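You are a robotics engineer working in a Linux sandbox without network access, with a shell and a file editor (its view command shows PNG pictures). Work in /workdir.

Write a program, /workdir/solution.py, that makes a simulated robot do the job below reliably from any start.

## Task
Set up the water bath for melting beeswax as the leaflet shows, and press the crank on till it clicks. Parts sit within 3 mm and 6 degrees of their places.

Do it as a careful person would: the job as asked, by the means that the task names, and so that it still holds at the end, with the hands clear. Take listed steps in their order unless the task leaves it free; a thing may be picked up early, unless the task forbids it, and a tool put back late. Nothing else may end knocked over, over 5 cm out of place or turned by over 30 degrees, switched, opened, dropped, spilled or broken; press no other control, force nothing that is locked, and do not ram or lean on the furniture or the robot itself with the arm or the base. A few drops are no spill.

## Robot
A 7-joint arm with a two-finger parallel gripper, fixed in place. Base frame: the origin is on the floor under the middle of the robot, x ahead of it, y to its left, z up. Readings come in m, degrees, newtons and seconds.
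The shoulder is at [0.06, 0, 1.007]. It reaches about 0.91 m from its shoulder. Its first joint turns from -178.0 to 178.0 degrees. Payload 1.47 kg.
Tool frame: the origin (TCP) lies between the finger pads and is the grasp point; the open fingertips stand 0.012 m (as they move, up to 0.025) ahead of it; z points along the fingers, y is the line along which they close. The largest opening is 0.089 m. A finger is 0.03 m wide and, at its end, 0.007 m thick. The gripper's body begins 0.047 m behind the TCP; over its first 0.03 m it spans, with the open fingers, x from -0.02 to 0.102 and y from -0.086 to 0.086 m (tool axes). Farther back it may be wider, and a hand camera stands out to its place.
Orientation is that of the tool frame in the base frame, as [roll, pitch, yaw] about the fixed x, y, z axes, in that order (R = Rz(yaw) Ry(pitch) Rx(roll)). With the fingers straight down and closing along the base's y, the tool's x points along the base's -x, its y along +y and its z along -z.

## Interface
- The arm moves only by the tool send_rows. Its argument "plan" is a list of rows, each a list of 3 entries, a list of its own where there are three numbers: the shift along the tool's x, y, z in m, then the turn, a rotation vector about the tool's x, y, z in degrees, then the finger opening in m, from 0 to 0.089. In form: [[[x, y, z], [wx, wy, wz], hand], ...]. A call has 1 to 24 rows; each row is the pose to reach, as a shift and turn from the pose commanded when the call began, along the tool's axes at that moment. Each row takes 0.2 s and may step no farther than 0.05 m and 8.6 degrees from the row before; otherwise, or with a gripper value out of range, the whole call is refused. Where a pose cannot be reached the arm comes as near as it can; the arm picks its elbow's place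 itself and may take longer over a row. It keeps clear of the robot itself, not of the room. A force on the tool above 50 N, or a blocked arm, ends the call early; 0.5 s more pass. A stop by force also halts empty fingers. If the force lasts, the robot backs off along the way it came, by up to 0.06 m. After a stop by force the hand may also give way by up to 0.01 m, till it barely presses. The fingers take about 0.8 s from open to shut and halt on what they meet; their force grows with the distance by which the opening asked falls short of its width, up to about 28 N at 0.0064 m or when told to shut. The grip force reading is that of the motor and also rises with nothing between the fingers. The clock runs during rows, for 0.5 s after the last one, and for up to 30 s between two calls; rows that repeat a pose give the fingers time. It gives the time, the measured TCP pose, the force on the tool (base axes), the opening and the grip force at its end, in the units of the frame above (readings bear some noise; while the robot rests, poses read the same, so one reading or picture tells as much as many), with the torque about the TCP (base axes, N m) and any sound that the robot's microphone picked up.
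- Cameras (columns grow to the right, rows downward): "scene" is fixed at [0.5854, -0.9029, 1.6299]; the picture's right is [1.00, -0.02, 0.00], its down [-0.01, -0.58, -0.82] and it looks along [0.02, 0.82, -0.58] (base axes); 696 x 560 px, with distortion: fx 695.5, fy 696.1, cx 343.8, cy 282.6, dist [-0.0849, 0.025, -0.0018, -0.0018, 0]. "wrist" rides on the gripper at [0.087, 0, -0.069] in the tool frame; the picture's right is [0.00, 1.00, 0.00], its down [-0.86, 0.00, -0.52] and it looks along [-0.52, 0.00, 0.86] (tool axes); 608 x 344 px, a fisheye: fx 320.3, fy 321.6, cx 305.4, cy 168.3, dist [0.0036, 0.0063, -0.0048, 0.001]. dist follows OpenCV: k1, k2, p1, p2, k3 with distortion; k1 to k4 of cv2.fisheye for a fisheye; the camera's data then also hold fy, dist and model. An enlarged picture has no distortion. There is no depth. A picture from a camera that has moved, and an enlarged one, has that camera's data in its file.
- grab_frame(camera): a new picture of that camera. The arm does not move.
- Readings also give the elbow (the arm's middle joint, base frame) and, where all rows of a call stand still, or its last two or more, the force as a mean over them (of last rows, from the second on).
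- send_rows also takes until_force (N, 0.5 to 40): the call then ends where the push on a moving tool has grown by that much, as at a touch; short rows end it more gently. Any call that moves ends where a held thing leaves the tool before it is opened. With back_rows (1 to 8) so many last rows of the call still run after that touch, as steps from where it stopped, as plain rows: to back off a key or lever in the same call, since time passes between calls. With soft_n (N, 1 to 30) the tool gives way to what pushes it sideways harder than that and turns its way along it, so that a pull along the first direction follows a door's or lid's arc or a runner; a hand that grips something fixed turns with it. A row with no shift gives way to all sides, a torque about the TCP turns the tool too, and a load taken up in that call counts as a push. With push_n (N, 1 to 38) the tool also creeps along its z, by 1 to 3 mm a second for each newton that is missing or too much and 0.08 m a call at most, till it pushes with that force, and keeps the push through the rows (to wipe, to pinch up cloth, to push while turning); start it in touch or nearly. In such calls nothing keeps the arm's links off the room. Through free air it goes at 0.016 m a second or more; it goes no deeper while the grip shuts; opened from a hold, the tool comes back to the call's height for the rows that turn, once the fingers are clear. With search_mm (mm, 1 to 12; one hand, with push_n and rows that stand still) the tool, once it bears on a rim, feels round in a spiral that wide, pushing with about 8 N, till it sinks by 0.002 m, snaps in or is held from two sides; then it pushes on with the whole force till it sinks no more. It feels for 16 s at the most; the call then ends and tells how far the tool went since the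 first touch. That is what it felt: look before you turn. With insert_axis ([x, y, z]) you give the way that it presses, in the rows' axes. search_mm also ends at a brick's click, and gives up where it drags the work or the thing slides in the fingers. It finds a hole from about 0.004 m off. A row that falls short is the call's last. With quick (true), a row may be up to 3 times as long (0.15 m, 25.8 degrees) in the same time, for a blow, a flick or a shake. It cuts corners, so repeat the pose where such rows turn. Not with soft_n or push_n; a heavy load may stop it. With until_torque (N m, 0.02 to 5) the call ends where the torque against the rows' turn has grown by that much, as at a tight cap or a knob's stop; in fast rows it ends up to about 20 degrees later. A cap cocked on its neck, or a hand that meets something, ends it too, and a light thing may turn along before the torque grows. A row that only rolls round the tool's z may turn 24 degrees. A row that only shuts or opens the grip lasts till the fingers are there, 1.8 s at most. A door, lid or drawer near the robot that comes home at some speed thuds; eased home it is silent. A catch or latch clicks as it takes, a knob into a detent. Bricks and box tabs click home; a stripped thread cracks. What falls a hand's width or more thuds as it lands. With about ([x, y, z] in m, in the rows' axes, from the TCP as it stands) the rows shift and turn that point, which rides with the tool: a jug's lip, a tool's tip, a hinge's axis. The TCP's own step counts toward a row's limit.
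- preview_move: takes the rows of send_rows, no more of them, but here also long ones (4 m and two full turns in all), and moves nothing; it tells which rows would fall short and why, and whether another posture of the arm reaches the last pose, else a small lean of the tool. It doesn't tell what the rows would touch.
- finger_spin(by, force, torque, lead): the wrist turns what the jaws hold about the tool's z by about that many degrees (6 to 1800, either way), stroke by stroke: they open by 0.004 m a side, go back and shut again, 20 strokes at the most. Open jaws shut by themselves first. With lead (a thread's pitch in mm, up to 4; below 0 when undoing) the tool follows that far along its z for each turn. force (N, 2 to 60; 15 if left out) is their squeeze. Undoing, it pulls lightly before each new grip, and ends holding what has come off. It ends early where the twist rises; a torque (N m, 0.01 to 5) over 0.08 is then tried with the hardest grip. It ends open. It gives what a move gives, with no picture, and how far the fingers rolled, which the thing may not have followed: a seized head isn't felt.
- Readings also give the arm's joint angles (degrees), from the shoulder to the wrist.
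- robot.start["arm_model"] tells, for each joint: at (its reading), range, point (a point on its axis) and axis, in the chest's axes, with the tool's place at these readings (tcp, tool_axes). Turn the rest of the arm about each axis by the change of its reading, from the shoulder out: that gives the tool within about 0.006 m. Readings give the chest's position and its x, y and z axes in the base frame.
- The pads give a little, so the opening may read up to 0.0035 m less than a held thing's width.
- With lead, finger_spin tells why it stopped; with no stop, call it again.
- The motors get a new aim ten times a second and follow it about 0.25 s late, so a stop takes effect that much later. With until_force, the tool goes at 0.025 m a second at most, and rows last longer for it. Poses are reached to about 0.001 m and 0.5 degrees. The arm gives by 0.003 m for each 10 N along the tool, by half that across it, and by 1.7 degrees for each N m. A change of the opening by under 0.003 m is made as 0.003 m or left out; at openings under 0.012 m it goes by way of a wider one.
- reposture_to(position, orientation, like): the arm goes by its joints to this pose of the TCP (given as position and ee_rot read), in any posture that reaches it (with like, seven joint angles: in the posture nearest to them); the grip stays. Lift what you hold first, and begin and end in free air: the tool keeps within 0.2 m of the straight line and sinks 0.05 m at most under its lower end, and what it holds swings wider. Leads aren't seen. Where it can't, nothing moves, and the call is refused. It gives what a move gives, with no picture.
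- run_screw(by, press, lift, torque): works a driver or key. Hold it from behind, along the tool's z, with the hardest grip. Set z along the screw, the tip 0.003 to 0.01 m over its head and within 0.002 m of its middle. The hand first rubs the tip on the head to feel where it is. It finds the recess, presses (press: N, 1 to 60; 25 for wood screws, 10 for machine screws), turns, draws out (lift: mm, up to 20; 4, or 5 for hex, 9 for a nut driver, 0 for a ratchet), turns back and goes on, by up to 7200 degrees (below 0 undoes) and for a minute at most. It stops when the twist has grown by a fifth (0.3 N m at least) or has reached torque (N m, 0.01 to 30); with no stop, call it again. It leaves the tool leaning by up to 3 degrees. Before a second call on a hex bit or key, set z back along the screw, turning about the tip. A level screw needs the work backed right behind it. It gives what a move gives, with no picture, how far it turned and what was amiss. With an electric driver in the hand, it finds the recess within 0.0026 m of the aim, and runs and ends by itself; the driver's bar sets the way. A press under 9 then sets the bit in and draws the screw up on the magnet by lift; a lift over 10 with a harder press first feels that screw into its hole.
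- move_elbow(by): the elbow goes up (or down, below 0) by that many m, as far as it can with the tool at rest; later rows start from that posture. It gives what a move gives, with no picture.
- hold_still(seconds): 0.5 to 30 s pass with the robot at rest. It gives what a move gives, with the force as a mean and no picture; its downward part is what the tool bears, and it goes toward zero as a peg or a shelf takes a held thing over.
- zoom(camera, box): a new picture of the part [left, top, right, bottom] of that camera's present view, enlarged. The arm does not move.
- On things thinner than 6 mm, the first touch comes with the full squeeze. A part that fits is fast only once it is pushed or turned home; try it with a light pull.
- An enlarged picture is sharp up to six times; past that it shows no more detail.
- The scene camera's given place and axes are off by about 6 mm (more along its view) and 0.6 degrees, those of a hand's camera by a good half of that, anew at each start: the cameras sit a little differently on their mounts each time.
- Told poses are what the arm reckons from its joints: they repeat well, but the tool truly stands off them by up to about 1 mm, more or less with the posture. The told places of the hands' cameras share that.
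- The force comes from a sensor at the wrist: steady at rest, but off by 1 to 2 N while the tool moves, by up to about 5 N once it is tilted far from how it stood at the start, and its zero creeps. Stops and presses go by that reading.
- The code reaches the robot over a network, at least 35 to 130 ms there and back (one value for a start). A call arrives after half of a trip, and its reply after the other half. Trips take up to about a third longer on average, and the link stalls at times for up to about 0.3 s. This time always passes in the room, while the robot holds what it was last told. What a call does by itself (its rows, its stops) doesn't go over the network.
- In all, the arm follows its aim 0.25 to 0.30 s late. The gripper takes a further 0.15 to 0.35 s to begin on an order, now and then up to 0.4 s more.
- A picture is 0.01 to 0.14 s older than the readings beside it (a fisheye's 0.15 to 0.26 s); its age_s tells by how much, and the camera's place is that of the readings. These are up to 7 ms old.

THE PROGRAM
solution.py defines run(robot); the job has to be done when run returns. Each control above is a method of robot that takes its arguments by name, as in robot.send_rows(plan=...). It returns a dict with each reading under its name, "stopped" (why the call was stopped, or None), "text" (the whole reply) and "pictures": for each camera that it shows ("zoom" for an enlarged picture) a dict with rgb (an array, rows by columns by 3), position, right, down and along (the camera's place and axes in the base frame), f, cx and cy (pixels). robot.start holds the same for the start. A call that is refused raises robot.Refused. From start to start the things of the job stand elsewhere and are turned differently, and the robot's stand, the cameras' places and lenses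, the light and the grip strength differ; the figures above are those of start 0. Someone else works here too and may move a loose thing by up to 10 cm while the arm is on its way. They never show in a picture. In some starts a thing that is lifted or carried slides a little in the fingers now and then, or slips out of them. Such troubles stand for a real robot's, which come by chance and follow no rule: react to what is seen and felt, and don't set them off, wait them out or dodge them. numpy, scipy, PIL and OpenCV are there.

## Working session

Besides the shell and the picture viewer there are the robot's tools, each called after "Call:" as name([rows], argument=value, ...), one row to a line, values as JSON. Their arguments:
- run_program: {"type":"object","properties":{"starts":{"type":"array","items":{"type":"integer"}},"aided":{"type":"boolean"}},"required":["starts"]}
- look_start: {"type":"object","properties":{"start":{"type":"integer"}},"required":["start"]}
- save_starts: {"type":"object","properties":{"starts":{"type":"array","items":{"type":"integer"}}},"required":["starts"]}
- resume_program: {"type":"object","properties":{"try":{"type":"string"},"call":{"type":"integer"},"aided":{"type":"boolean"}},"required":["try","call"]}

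Start 0 reads:
t: 0.0
position: [0.428, -0.0216, 1.1007]
ee_rot: [-180.0, 0.0, -180.0]
ft_force: [0.0, 0.0, 0.0]
moment: [0.0, 0.0, 0.0]
gripper_width: 0.0888
gripper_force: 0.0
joint angles: [-86.4, -48.4, 51.2, 112.8, 36.3, 100.0, 140.4]
elbow: [0.0892, 0.1988, 1.226]
chest position: [-0.0, -0.0001, 1.0069]
chest axes: [[1.0, 0.0, 0.0], [0.0, 1.0, 0.0], [0.0, 0.0, 1.0]]
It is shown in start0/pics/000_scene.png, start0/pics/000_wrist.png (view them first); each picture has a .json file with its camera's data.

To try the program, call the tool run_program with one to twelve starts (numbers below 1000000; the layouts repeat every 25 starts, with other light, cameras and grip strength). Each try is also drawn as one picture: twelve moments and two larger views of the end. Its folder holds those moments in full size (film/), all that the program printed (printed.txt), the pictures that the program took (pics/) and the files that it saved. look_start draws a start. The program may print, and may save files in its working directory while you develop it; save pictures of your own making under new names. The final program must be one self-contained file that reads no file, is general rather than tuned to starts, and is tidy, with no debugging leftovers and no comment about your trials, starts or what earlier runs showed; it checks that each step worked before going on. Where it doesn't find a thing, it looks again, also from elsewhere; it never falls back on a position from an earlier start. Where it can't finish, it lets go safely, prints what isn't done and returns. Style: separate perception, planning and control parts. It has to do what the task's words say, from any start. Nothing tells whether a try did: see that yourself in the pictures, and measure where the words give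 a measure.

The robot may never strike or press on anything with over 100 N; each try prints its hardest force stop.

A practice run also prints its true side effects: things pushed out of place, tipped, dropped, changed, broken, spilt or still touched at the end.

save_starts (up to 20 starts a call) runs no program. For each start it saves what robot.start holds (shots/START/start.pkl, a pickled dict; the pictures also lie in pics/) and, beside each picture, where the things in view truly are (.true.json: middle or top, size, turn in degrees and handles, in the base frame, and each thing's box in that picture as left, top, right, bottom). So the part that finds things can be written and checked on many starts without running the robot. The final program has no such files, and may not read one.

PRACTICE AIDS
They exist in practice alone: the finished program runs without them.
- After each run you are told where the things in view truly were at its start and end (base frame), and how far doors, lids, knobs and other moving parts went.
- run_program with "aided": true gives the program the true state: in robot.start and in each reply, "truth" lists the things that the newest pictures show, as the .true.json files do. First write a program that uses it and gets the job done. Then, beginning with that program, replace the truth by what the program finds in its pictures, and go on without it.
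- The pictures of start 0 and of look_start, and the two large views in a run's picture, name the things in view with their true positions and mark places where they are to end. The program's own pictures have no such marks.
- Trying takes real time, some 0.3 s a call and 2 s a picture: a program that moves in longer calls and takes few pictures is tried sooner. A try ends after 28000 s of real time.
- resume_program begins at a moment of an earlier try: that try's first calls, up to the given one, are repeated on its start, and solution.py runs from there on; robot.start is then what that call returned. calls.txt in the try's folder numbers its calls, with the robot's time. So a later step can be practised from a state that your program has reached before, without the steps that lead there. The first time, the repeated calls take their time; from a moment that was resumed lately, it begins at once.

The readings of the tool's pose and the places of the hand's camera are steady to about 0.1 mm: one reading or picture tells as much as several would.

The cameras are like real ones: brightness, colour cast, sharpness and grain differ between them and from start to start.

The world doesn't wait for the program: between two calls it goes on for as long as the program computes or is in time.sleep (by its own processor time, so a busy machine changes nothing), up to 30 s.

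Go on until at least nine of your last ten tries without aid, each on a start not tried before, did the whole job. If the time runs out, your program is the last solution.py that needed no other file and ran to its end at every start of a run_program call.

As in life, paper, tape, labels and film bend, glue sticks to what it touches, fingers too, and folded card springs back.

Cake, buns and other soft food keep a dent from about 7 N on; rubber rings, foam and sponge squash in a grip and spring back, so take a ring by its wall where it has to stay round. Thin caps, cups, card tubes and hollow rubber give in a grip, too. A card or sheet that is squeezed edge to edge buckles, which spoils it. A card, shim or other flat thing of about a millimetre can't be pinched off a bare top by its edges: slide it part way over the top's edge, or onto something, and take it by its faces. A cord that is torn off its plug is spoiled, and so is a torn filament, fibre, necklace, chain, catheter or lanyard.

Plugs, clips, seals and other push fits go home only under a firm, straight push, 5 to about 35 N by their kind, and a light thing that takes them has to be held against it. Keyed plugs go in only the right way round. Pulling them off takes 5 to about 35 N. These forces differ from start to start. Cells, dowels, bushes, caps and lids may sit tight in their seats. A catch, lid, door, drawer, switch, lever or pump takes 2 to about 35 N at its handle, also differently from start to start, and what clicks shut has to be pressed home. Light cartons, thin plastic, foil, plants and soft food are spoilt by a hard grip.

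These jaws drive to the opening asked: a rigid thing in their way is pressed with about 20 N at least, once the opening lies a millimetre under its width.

```bash
cd /workdir; ls -laR . | head -50; cat start0/pics/*.json; nproc; free -g; python3 -c "import cv2, scipy, numpy; print(cv2.__version__, scipy.__version__, numpy.__version__)"
```

```text
.:
total 16
drwxr-xr-x  4 agent agent 4096 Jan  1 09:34 .
drwxr-xr-x 22 root  root  4096 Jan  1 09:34 ..
drwxr-xr-x  2 agent agent 4096 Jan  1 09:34 pics
drwxr-xr-x  3 agent agent 4096 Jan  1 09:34 start0

./pics:
total 8
drwxr-xr-x 2 agent agent 4096 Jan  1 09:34 .
drwxr-xr-x 4 agent agent 4096 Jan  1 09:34 ..

./start0:
total 12
drwxr-xr-x 3 agent agent 4096 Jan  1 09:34 .
drwxr-xr-x 4 agent agent 4096 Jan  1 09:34 ..
drwxr-xr-x 2 agent agent 4096 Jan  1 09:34 pics

./start0/pics:
total 832
drwxr-xr-x 2 agent agent   4096 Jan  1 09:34 .
drwxr-xr-x 3 agent agent   4096 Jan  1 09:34 ..
-rw-r--r-- 1 agent agent    278 Jan  1  1970 000_scene.json
-rw-r--r-- 1 agent agent 509815 Jan  1  1970 000_scene.png
-rw-r--r-- 1 agent agent    273 Jan  1  1970 000_wrist.json
-rw-r--r-- 1 agent agent 321102 Jan  1  1970 000_wrist.png
{"position": [0.5854, -0.9029, 1.6299], "right": [0.9997, -0.0224, 0.0], "down": [-0.0129, -0.5756, -0.8177], "along": [0.0183, 0.8175, -0.5757], "f": 695.5, "cx": 343.8, "cy": 282.6, "fy": 696.1, "dist": [-0.0849, 0.025, -0.0018, -0.0018, 0], "model": "radial", "age_s": 0.036}{"position": [0.3415, -0.0206, 1.1698], "right": [-0.0009, 1.0, -0.0011], "down": [0.8564, 0.0012, 0.5163], "along": [0.5163, -0.0005, -0.8564], "f": 320.3, "cx": 305.4, "cy": 168.3, "fy": 321.6, "dist": [0.0036, 0.0063, -0.0048, 0.001], "model": "fisheye", "age_s": 0.224}2
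               total        used        free      shared  buff/cache   available
Mem:               3           0           3           0           0           3
Swap:              0           0           0
4.12.0 1.16.1 2.3.5
```

View /workdir/start0/pics/000_scene.png

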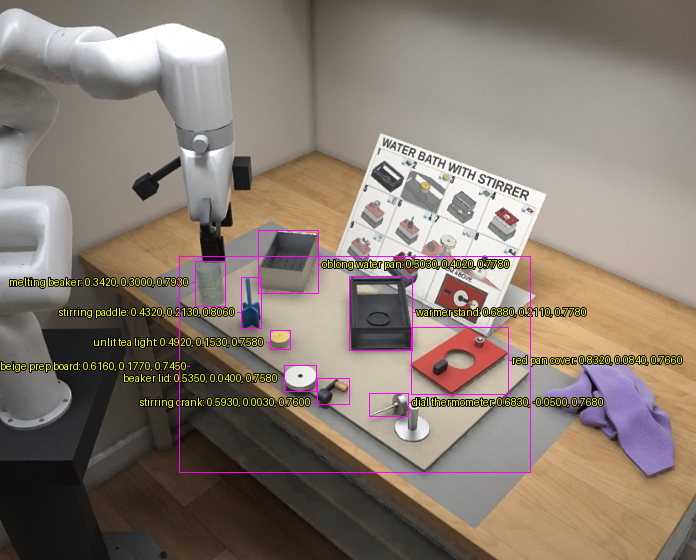

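View /workdir/start0/pics/000_wrist.png

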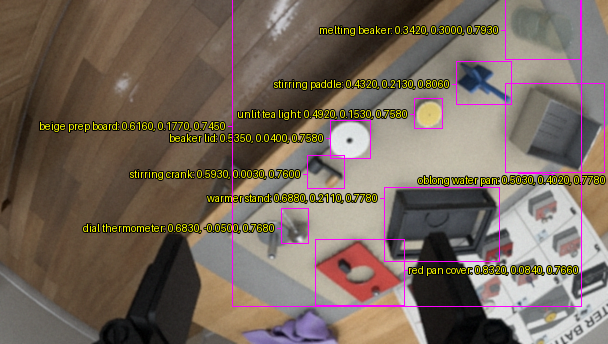

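Call:
save_starts(starts=[0,1,2,3,4,5,6,7,8,9,10,11,12])

```text
shots/0: start.pkl, pics/000_scene.true.json, pics/000_wrist.true.json
shots/1: start.pkl, pics/000_scene.true.json, pics/000_wrist.true.json
shots/2: start.pkl, pics/000_scene.true.json, pics/000_wrist.true.json
shots/3: start.pkl, pics/000_scene.true.json, pics/000_wrist.true.json
shots/4: start.pkl, pics/000_scene.true.json, pics/000_wrist.true.json
shots/5: start.pkl, pics/000_scene.true.json, pics/000_wrist.true.json
shots/6: start.pkl, pics/000_scene.true.json, pics/000_wrist.true.json
shots/7: start.pkl, pics/000_scene.true.json, pics/000_wrist.true.json
shots/8: start.pkl, pics/000_scene.true.json, pics/000_wrist.true.json
shots/9: start.pkl, pics/000_scene.true.json, pics/000_wrist.true.json
shots/10: start.pkl, pics/000_scene.true.json, pics/000_wrist.true.json
shots/11: start.pkl, pics/000_scene.true.json, pics/000_wrist.true.json
shots/12: start.pkl, pics/000_scene.true.json, pics/000_wrist.true.json
```

```bash
cd /workdir; cat > solution.py <<'EOF'
import numpy as np, pickle
def run(robot):
    print({k:v for k,v in robot.start.items() if k!='pictures'})
    for box in ([335,125,555,345],[345,130,460,245],[440,160,555,275],[335,200,450,315],[420,230,535,345],[180,215,330,335],[260,310,450,460],[330,260,530,410]):
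        r=robot.zoom(camera='scene',box=box)
        print(r['text'])
        print({k:(v if k!='rgb' else v.shape) for k,v in r['pictures']['zoom'].items()})
EOF
```

```text
(no output)
```

Call:
run_program(starts=[0], aided=true)

```text
start 0: the program ran to its end; ended at 1 s after 8 calls; force stops 0; side effects: none; picture: runs/002_start0/film.png
truly, at the start (base frame, m): warmer stand middle [0.688, 0.211, 0.778], turned -91.0 degrees; unlit tea light middle [0.492, 0.153, 0.758], turned -45.0 degrees; oblong water pan middle [0.503, 0.402, 0.778], turned -102.0 degrees; red pan cover middle [0.832, 0.084, 0.766], turned 40.0 degrees; melting beaker middle [0.342, 0.3, 0.793], turned -174.0 degrees; stirring paddle middle [0.432, 0.213, 0.806], turned -45.0 degrees; beaker lid middle [0.535, 0.04, 0.758], turned 40.0 degrees; dial thermometer middle [0.683, -0.05, 0.768], turned 116.0 degrees; stirring crank middle [0.593, 0.003, 0.76], turned 52.0 degrees; beige prep board middle [0.616, 0.177, 0.745], turned -45.0 degrees
truly, at the end (base frame, m): warmer stand middle [0.688, 0.211, 0.778], turned -91.0 degrees; unlit tea light middle [0.492, 0.153, 0.758], turned -45.0 degrees; oblong water pan middle [0.503, 0.402, 0.778], turned -102.0 degrees; red pan cover middle [0.832, 0.084, 0.766], turned 40.0 degrees; melting beaker middle [0.342, 0.3, 0.793], turned -174.0 degrees; stirring paddle middle [0.432, 0.213, 0.806], turned -45.0 degrees; beaker lid middle [0.535, 0.04, 0.758], turned 40.0 degrees; dial thermometer middle [0.683, -0.05, 0.768], turned 116.0 degrees; stirring crank middle [0.593, 0.003, 0.76], turned 52.0 degrees; beige prep board middle [0.616, 0.177, 0.745], turned -45.0 degrees
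 [-0.0004, 1.0, -0.0001], [-0.0001, -0.0001, -1.0]]}}
2.53 times; it has an f, cx and cy of its own
{'position': array([ 0.5854, -0.9029,  1.6299]), 'right': array([ 0.9997, -0.0224,  0.    ]), 'down': array([-0.0129, -0.5756, -0.8177]), 'along': array([ 0.0183,  0.8175, -0.5757]), 'f': 1757.7, 'cx': 88.6, 'cy': 402.3, 'age_s': 0.043, 'rgb': (562, 696, 3)}
4.85 times; it has an f, cx and cy of its own
{'position': array([ 0.5854, -0.9029,  1.6299]), 'right': array([ 0.9997, -0.0224,  0.    ]), 'down': array([-0.0129, -0.5756, -0.8177]), 'along': array([ 0.0183,  0.8175, -0.5757]), 'f': 3376.3, 'cx': 61.0, 'cy': 744.3, 'age_s': 0.031, 'rgb': (562, 696, 3)}
4.84 times; it has an f, cx and cy of its own
{'position': array([ 0.5854, -0.9029,  1.6299]), 'right': array([ 0.9997, -0.0224,  0.    ]), 'down': array([-0.0129, -0.5756, -0.8177]), 'along': array([ 0.0183,  0.8175, -0.5757]), 'f': 3366.5, 'cx': -402.5, 'cy': 598.4, 'age_s': 0.035, 'rgb': (562, 696, 3)}
4.88 times; it has an f, cx and cy of its own
{'position': array([ 0.5854, -0.9029,  1.6299]), 'right': array([ 0.9997, -0.0224,  0.    ]), 'down': array([-0.0129, -0.5756, -0.8177]), 'along': array([ 0.0183,  0.8175, -0.5757]), 'f': 3391.2, 'cx': 109.6, 'cy': 403.3, 'age_s': 0.028, 'rgb': (562, 696, 3)}
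4.85 times; it has an f, cx and cy of its own
{'position': array([ 0.5854, -0.9029,  1.6299]), 'right': array([ 0.9997, -0.0224,  0.    ]), 'down': array([-0.0129, -0.5756, -0.8177]), 'along': array([ 0.0183,  0.8175, -0.5757]), 'f': 3373.8, 'cx': -305.0, 'cy': 256.3, 'age_s': 0.021, 'rgb': (562, 696, 3)}
4.62 times; it has an f, cx and cy of its own
{'position': array([ 0.5854, -0.9029,  1.6299]), 'right': array([ 0.9997, -0.0224,  0.    ]), 'down': array([-0.0129, -0.5756, -0.8177]), 'along': array([ 0.0183,  0.8175, -0.5757]), 'f': 3213.7, 'cx': 759.8, 'cy': 315.6, 'age_s': 0.047, 'rgb': (562, 696, 3)}
3.63 times; it has an f, cx and cy of its own
{'position': array([ 0.5854, -0.9029,  1.6299]), 'right': array([ 0.9997, -0.0224,  0.    ]), 'down': array([-0.0129, -0.5756, -0.8177]), 'along': array([ 0.0183,  0.8175, -0.5757]), 'f': 2527.4, 'cx': 306.1, 'cy': -94.1, 'age_s': 0.017, 'rgb': (562, 696, 3)}
3.44 times; it has an f, cx and cy of its own
{'position': array([ 0.5854, -0.9029,  1.6299]), 'right': array([ 0.9997, -0.0224,  0.    ]), 'down': array([-0.0129, -0.5756, -0.8177]), 'along': array([ 0.0183,  0.8175, -0.5757]), 'f': 2394.7, 'cx': 47.5, 'cy': 98.1, 'age_s': 0.043, 'rgb': (562, 696, 3)}
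```

```bash
cd /workdir; ls -R runs | head -60; cat runs/002_start0/printed.txt | head -c 9000; echo; cat shots/0/pics/000_scene.true.json
```

```text
runs:
002_start0

runs/002_start0:
calls.txt
film
film.png
pics
printed.txt
solution.py

runs/002_start0/film:
00_0s.png
01_0s.png
02_0s.png
03_0s.png
04_0s.png
05_0s.png
06_1s.png
07_1s.png
08_1s.png
09_1s.png
10_1s.png
11_1s.png

runs/002_start0/pics:
000_scene.json
000_scene.png
000_wrist.json
000_wrist.png
001_zoom.json
001_zoom.png
002_zoom.json
002_zoom.png
003_zoom.json
003_zoom.png
004_zoom.json
004_zoom.png
005_zoom.json
005_zoom.png
006_zoom.json
006_zoom.png
007_zoom.json
007_zoom.png
008_zoom.json
008_zoom.png
{'stopped': None, 'text': 't: 0.0\nposition: [0.428, -0.0216, 1.1007]\nee_rot: [-180.0, 0.0, -180.0]\nft_force: [0.0, 0.0, 0.0]\nmoment: [0.0, 0.0, 0.0]\ngripper_width: 0.0888\ngripper_force: 0.0\njoint angles: [-86.4, -48.4, 51.2, 112.8, 36.3, 100.0, 140.4]\nelbow: [0.0892, 0.1988, 1.226]\nchest position: [-0.0, -0.0001, 1.0069]\nchest axes: [[1.0, 0.0, 0.0], [0.0, 1.0, 0.0], [0.0, 0.0, 1.0]]', 't': 0.0, 'position': [0.428, -0.0216, 1.1007], 'ee_rot': [-180.0, 0.0, -180.0], 'ft_force': [0.0, 0.0, 0.0], 'moment': [0.0, 0.0, 0.0], 'gripper_width': 0.0888, 'gripper_force': 0.0, 'joint angles': [-86.4, -48.4, 51.2, 112.8, 36.3, 100.0, 140.4], 'elbow': [0.0892, 0.1988, 1.226], 'chest position': [-0.0, -0.0001, 1.0069], 'chest axes': [[1.0, 0.0, 0.0], [0.0, 1.0, 0.0], [0.0, 0.0, 1.0]], 'truth': [{'name': 'warmer stand', 'centre': [0.688, 0.211, 0.778], 'size': [0.176, 0.116, 0.055], 'yaw': -91.0, 'tilt': 0, 'foot_top_z': [0.75, 0.805]}, {'name': 'unlit tea light', 'centre': [0.492, 0.153, 0.758], 'size': [0.038, 0.038, 0.016], 'yaw': -45.0, 'tilt': 0, 'foot_top_z': [0.75, 0.766]}, {'name': 'oblong water pan',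 'centre': [0.503, 0.402, 0.778], 'size': [0.156, 0.096, 0.055], 'yaw': -102.0, 'tilt': 0, 'foot_top_z': [0.75, 0.805]}, {'name': 'red pan cover', 'centre': [0.832, 0.084, 0.766], 'size': [0.162, 0.102, 0.032], 'yaw': 40.0, 'tilt': 0, 'foot_top_z': [0.75, 0.782]}, {'name': 'melting beaker', 'centre': [0.342, 0.3, 0.793], 'size': [0.054, 0.054, 0.085], 'yaw': -174.0, 'tilt': 0, 'foot_top_z': [0.75, 0.835]}, {'name': 'stirring paddle', 'centre': [0.432, 0.213, 0.806], 'size': [0.044, 0.044, 0.112], 'yaw': -45.0, 'tilt': 0, 'foot_top_z': [0.75, 0.862]}, {'name': 'beaker lid', 'centre': [0.535, 0.04, 0.758], 'size': [0.057, 0.057, 0.016], 'yaw': 40.0, 'tilt': 0, 'foot_top_z': [0.75, 0.766]}, {'name': 'dial thermometer', 'centre': [0.683, -0.05, 0.768], 'size': [0.035, 0.035, 0.066], 'yaw': 116.0, 'tilt': 90, 'foot_top_z': [0.75, 0.785]}, {'name': 'stirring crank', 'centre': [0.593, 0.003, 0.76], 'size': [0.058, 0.022, 0.029], 'yaw': 52.0, 'tilt': 90, 'foot_top_z': [0.746, 0.773]}, {'name': 'beige prep board', 'centre': [0.616, 0.177, 0.745], 'size': [0.66, 0.32, 0.01], 'yaw': -45.0, 'tilt': 0, 'foot_top_z': [0.74, 0.75]}], 'arm_model': {'at': [-86.43, -48.38, 51.21, 112.8, 36.27, 100.04, 140.41], 'range': [[-175.0, 175.0], [-116.0, 118.0], [-175.0, 175.0], [-3.0, 181.0], [-175.0, 175.0], [-95.0, 178.0], [-175.0, 175.0]], 'point': [[0.06, 0.0, 0.0], [0.06, 0.0, 0.0], [0.0463, 0.2186, 0.1946], [0.0886, 0.1994, 0.2192], [0.3694, 0.0268, 0.3404], [0.3694, 0.0268, 0.3404], [0.4279, -0.0216, 0.2434]], 'axis': [[0.0, 0.0, 1.0], [0.9981, 0.0623, 0.0], [-0.0466, 0.7461, 0.6642], [0.593, 0.5557, -0.5827], [0.7591, -0.6272, 0.1744], [0.637, 0.7709, -0.0001], [-0.0001, -0.0001, -1.0]], 'slides': [False, False, False, False, False, False, False], 'tcp': [0.4279, -0.0216, 0.0936], 'tool_axes':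 [[-1.0, -0.0004, 0.0001], [-0.0004, 1.0, -0.0001], [-0.0001, -0.0001, -1.0]]}}
2.53 times; it has an f, cx and cy of its own
{'position': array([ 0.5854, -0.9029,  1.6299]), 'right': array([ 0.9997, -0.0224,  0.    ]), 'down': array([-0.0129, -0.5756, -0.8177]), 'along': array([ 0.0183,  0.8175, -0.5757]), 'f': 1757.7, 'cx': 88.6, 'cy': 402.3, 'age_s': 0.043, 'rgb': (562, 696, 3)}
4.85 times; it has an f, cx and cy of its own
{'position': array([ 0.5854, -0.9029,  1.6299]), 'right': array([ 0.9997, -0.0224,  0.    ]), 'down': array([-0.0129, -0.5756, -0.8177]), 'along': array([ 0.0183,  0.8175, -0.5757]), 'f': 3376.3, 'cx': 61.0, 'cy': 744.3, 'age_s': 0.031, 'rgb': (562, 696, 3)}
4.84 times; it has an f, cx and cy of its own
{'position': array([ 0.5854, -0.9029,  1.6299]), 'right': array([ 0.9997, -0.0224,  0.    ]), 'down': array([-0.0129, -0.5756, -0.8177]), 'along': array([ 0.0183,  0.8175, -0.5757]), 'f': 3366.5, 'cx': -402.5, 'cy': 598.4, 'age_s': 0.035, 'rgb': (562, 696, 3)}
4.88 times; it has an f, cx and cy of its own
{'position': array([ 0.5854, -0.9029,  1.6299]), 'right': array([ 0.9997, -0.0224,  0.    ]), 'down': array([-0.0129, -0.5756, -0.8177]), 'along': array([ 0.0183,  0.8175, -0.5757]), 'f': 3391.2, 'cx': 109.6, 'cy': 403.3, 'age_s': 0.028, 'rgb': (562, 696, 3)}
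4.85 times; it has an f, cx and cy of its own
{'position': array([ 0.5854, -0.9029,  1.6299]), 'right': array([ 0.9997, -0.0224,  0.    ]), 'down': array([-0.0129, -0.5756, -0.8177]), 'along': array([ 0.0183,  0.8175, -0.5757]), 'f': 3373.8, 'cx': -305.0, 'cy': 256.3, 'age_s': 0.021, 'rgb': (562, 696, 3)}
4.62 times; it has an f, cx and cy of its own
{'position': array([ 0.5854, -0.9029,  1.6299]), 'right': array([ 0.9997, -0.0224,  0.    ]), 'down': array([-0.0129, -0.5756, -0.8177]), 'along': array([ 0.0183,  0.8175, -0.5757]), 'f': 3213.7, 'cx': 759.8, 'cy': 315.6, 'age_s': 0.047, 'rgb': (562, 696, 3)}
3.63 times; it has an f, cx and cy of its own
{'position': array([ 0.5854, -0.9029,  1.6299]), 'right': array([ 0.9997, -0.0224,  0.    ]), 'down': array([-0.0129, -0.5756, -0.8177]), 'along': array([ 0.0183,  0.8175, -0.5757]), 'f': 2527.4, 'cx': 306.1, 'cy': -94.1, 'age_s': 0.017, 'rgb': (562, 696, 3)}
3.44 times; it has an f, cx and cy of its own
{'position': array([ 0.5854, -0.9029,  1.6299]), 'right': array([ 0.9997, -0.0224,  0.    ]), 'down': array([-0.0129, -0.5756, -0.8177]), 'along': array([ 0.0183,  0.8175, -0.5757]), 'f': 2394.7, 'cx': 47.5, 'cy': 98.1, 'age_s': 0.043, 'rgb': (562, 696, 3)}

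{"time_s": 0.0, "things": [{"name": "warmer stand", "centre": [0.688, 0.211, 0.778], "size": [0.176, 0.116, 0.055], "yaw": -91.0, "tilt": 0, "foot_top_z": [0.75, 0.805], "box": [349, 276, 412, 350]}, {"name": "unlit tea light", "centre": [0.492, 0.153, 0.758], "size": [0.038, 0.038, 0.016], "yaw": -45.0, "tilt": 0, "foot_top_z": [0.75, 0.766], "box": [270, 330, 290, 349]}, {"name": "oblong water pan", "centre": [0.503, 0.402, 0.778], "size": [0.156, 0.096, 0.055], "yaw": -102.0, "tilt": 0, "foot_top_z": [0.75, 0.805], "box": [258, 230, 318, 293]}, {"name": "red pan cover", "centre": [0.832, 0.084, 0.766], "size": [0.162, 0.102, 0.032], "yaw": 40.0, "tilt": 0, "foot_top_z": [0.75, 0.782], "box": [411, 327, 508, 394]}, {"name": "melting beaker", "centre": [0.342, 0.3, 0.793], "size": [0.054, 0.054, 0.085], "yaw": -174.0, "tilt": 0, "foot_top_z": [0.75, 0.835], "box": [195, 261, 225, 306]}, {"name": "stirring paddle", "centre": [0.432, 0.213, 0.806], "size": [0.044, 0.044, 0.112], "yaw": -45.0, "tilt": 0, "foot_top_z": [0.75, 0.862], "box": [241, 277, 261, 328]}, {"name": "beaker lid", "centre": [0.535, 0.04, 0.758], "size": [0.057, 0.057, 0.016], "yaw": 40.0, "tilt": 0, "foot_top_z": [0.75, 0.766], "box": [284, 365, 316, 391]}, {"name": "dial thermometer", "centre": [0.683, -0.05, 0.768], "size": [0.035, 0.035, 0.066], "yaw": 116.0, "tilt": 90, "foot_top_z": [0.75, 0.785], "box": [369, 393, 408, 416]}, {"name": "stirring crank", "centre": [0.593, 0.003, 0.76], "size": [0.058, 0.022, 0.029], "yaw": 52.0, "tilt": 90, "foot_top_z": [0.746, 0.773], "box": [317, 378, 349, 404]}, {"name": "beige prep board", "centre": [0.616, 0.177, 0.745], "size": [0.66, 0.32, 0.01], "yaw": -45.0, "tilt": 0, "foot_top_z": [0.74, 0.75], "box": [179, 256, 530, 472]}]}
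```

View /workdir/runs/002_start0/pics/001_zoom.png

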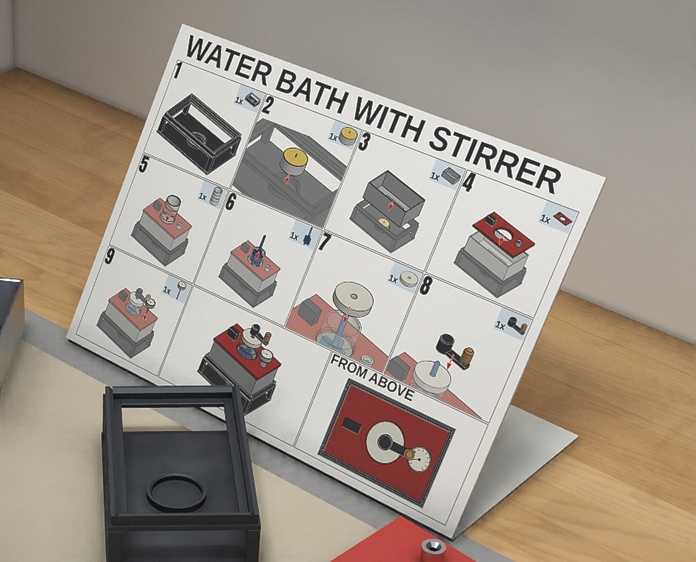

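View /workdir/runs/002_start0/pics/002_zoom.png

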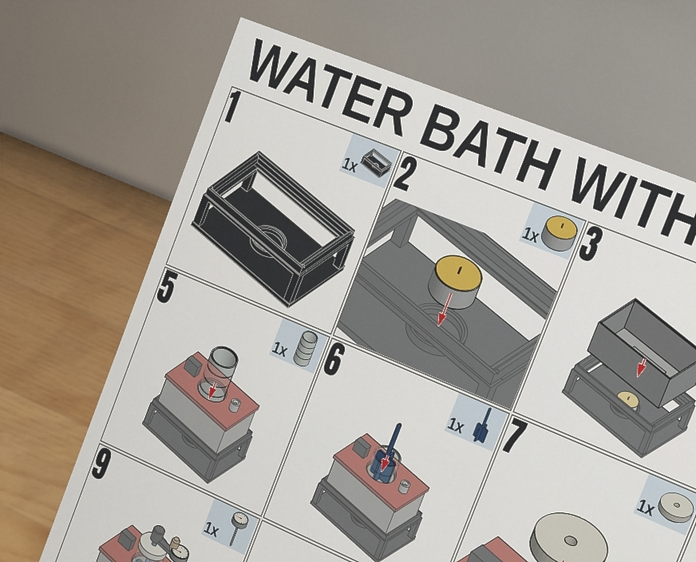

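View /workdir/runs/002_start0/pics/003_zoom.png

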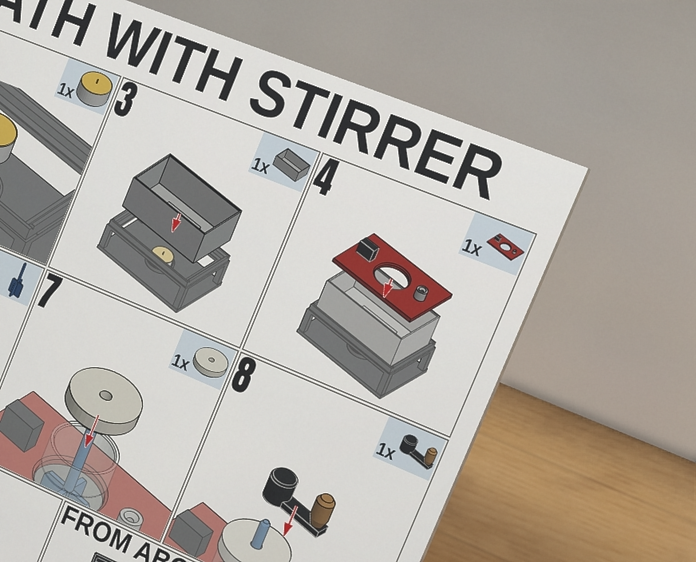

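View /workdir/runs/002_start0/pics/004_zoom.png

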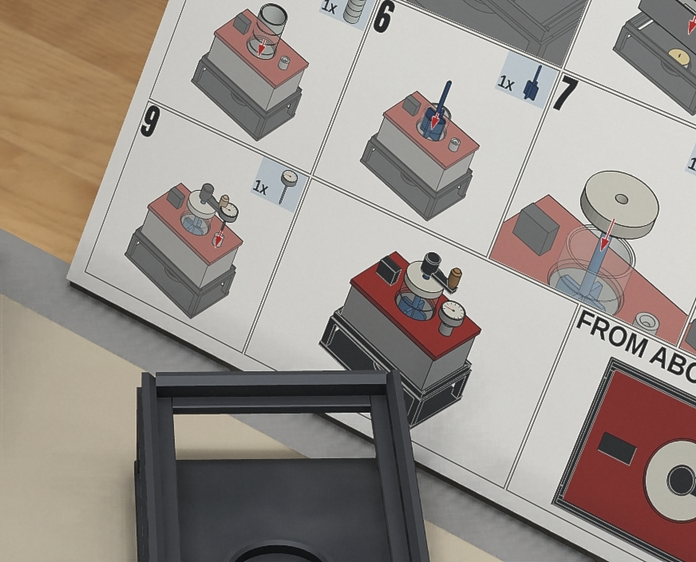

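View /workdir/runs/002_start0/pics/005_zoom.png

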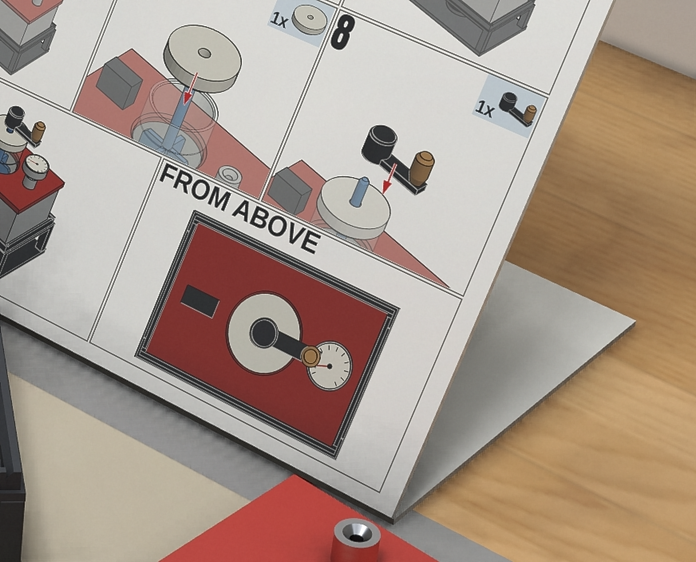

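View /workdir/runs/002_start0/pics/006_zoom.png

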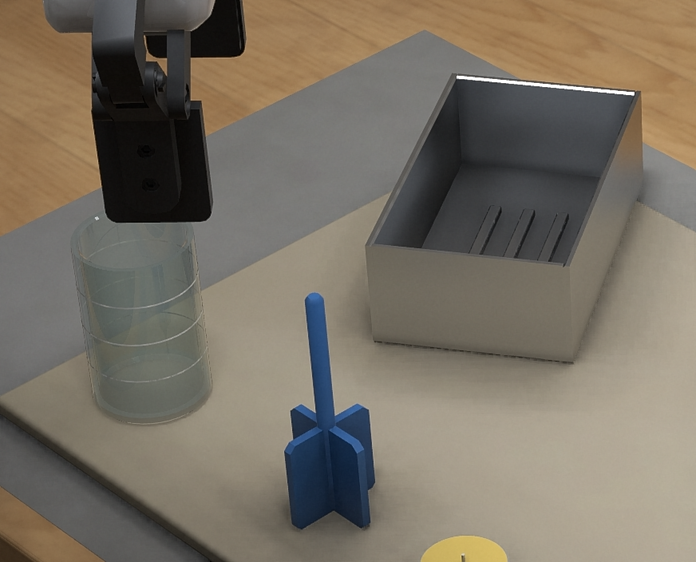

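View /workdir/runs/002_start0/pics/007_zoom.png

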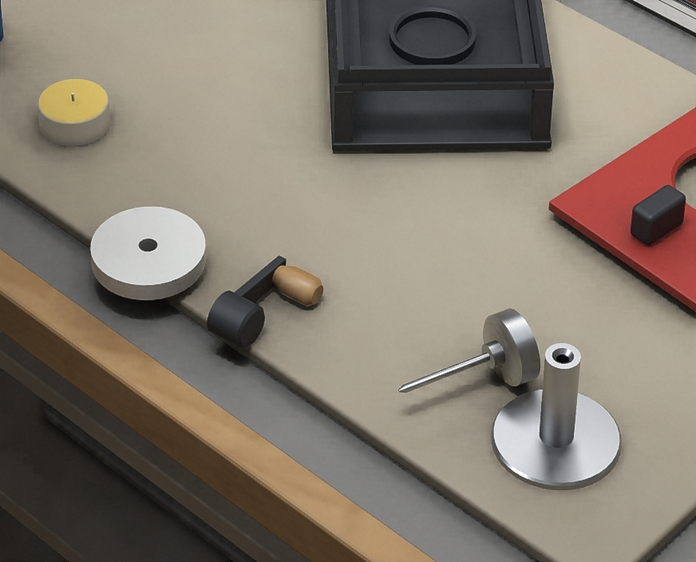

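View /workdir/runs/002_start0/pics/008_zoom.png

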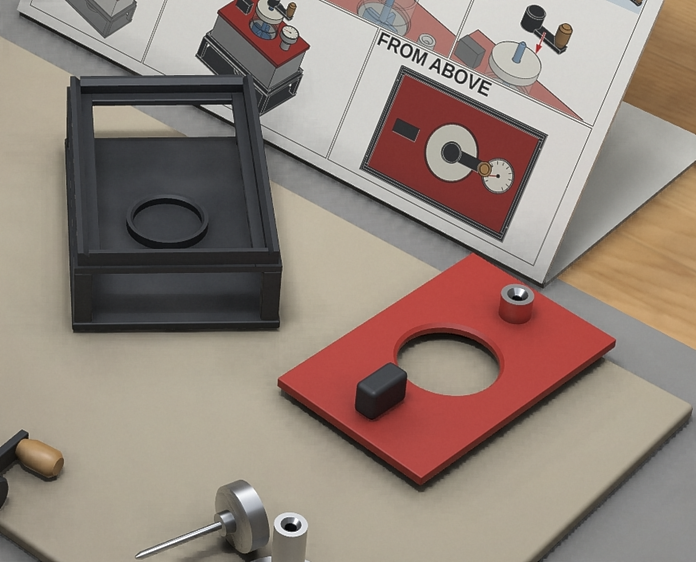

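Call:
save_starts(starts=[25,26,27,28,29,30,31,32,33,34,35,36,37])

```text
shots/25: start.pkl, pics/000_scene.true.json, pics/000_wrist.true.json
shots/26: start.pkl, pics/000_scene.true.json, pics/000_wrist.true.json
shots/27: start.pkl, pics/000_scene.true.json, pics/000_wrist.true.json
shots/28: start.pkl, pics/000_scene.true.json, pics/000_wrist.true.json
shots/29: start.pkl, pics/000_scene.true.json, pics/000_wrist.true.json
shots/30: start.pkl, pics/000_scene.true.json, pics/000_wrist.true.json
shots/31: start.pkl, pics/000_scene.true.json, pics/000_wrist.true.json
shots/32: start.pkl, pics/000_scene.true.json, pics/000_wrist.true.json
shots/33: start.pkl, pics/000_scene.true.json, pics/000_wrist.true.json
shots/34: start.pkl, pics/000_scene.true.json, pics/000_wrist.true.json
shots/35: start.pkl, pics/000_scene.true.json, pics/000_wrist.true.json
shots/36: start.pkl, pics/000_scene.true.json, pics/000_wrist.true.json
shots/37: start.pkl, pics/000_scene.true.json, pics/000_wrist.true.json
```

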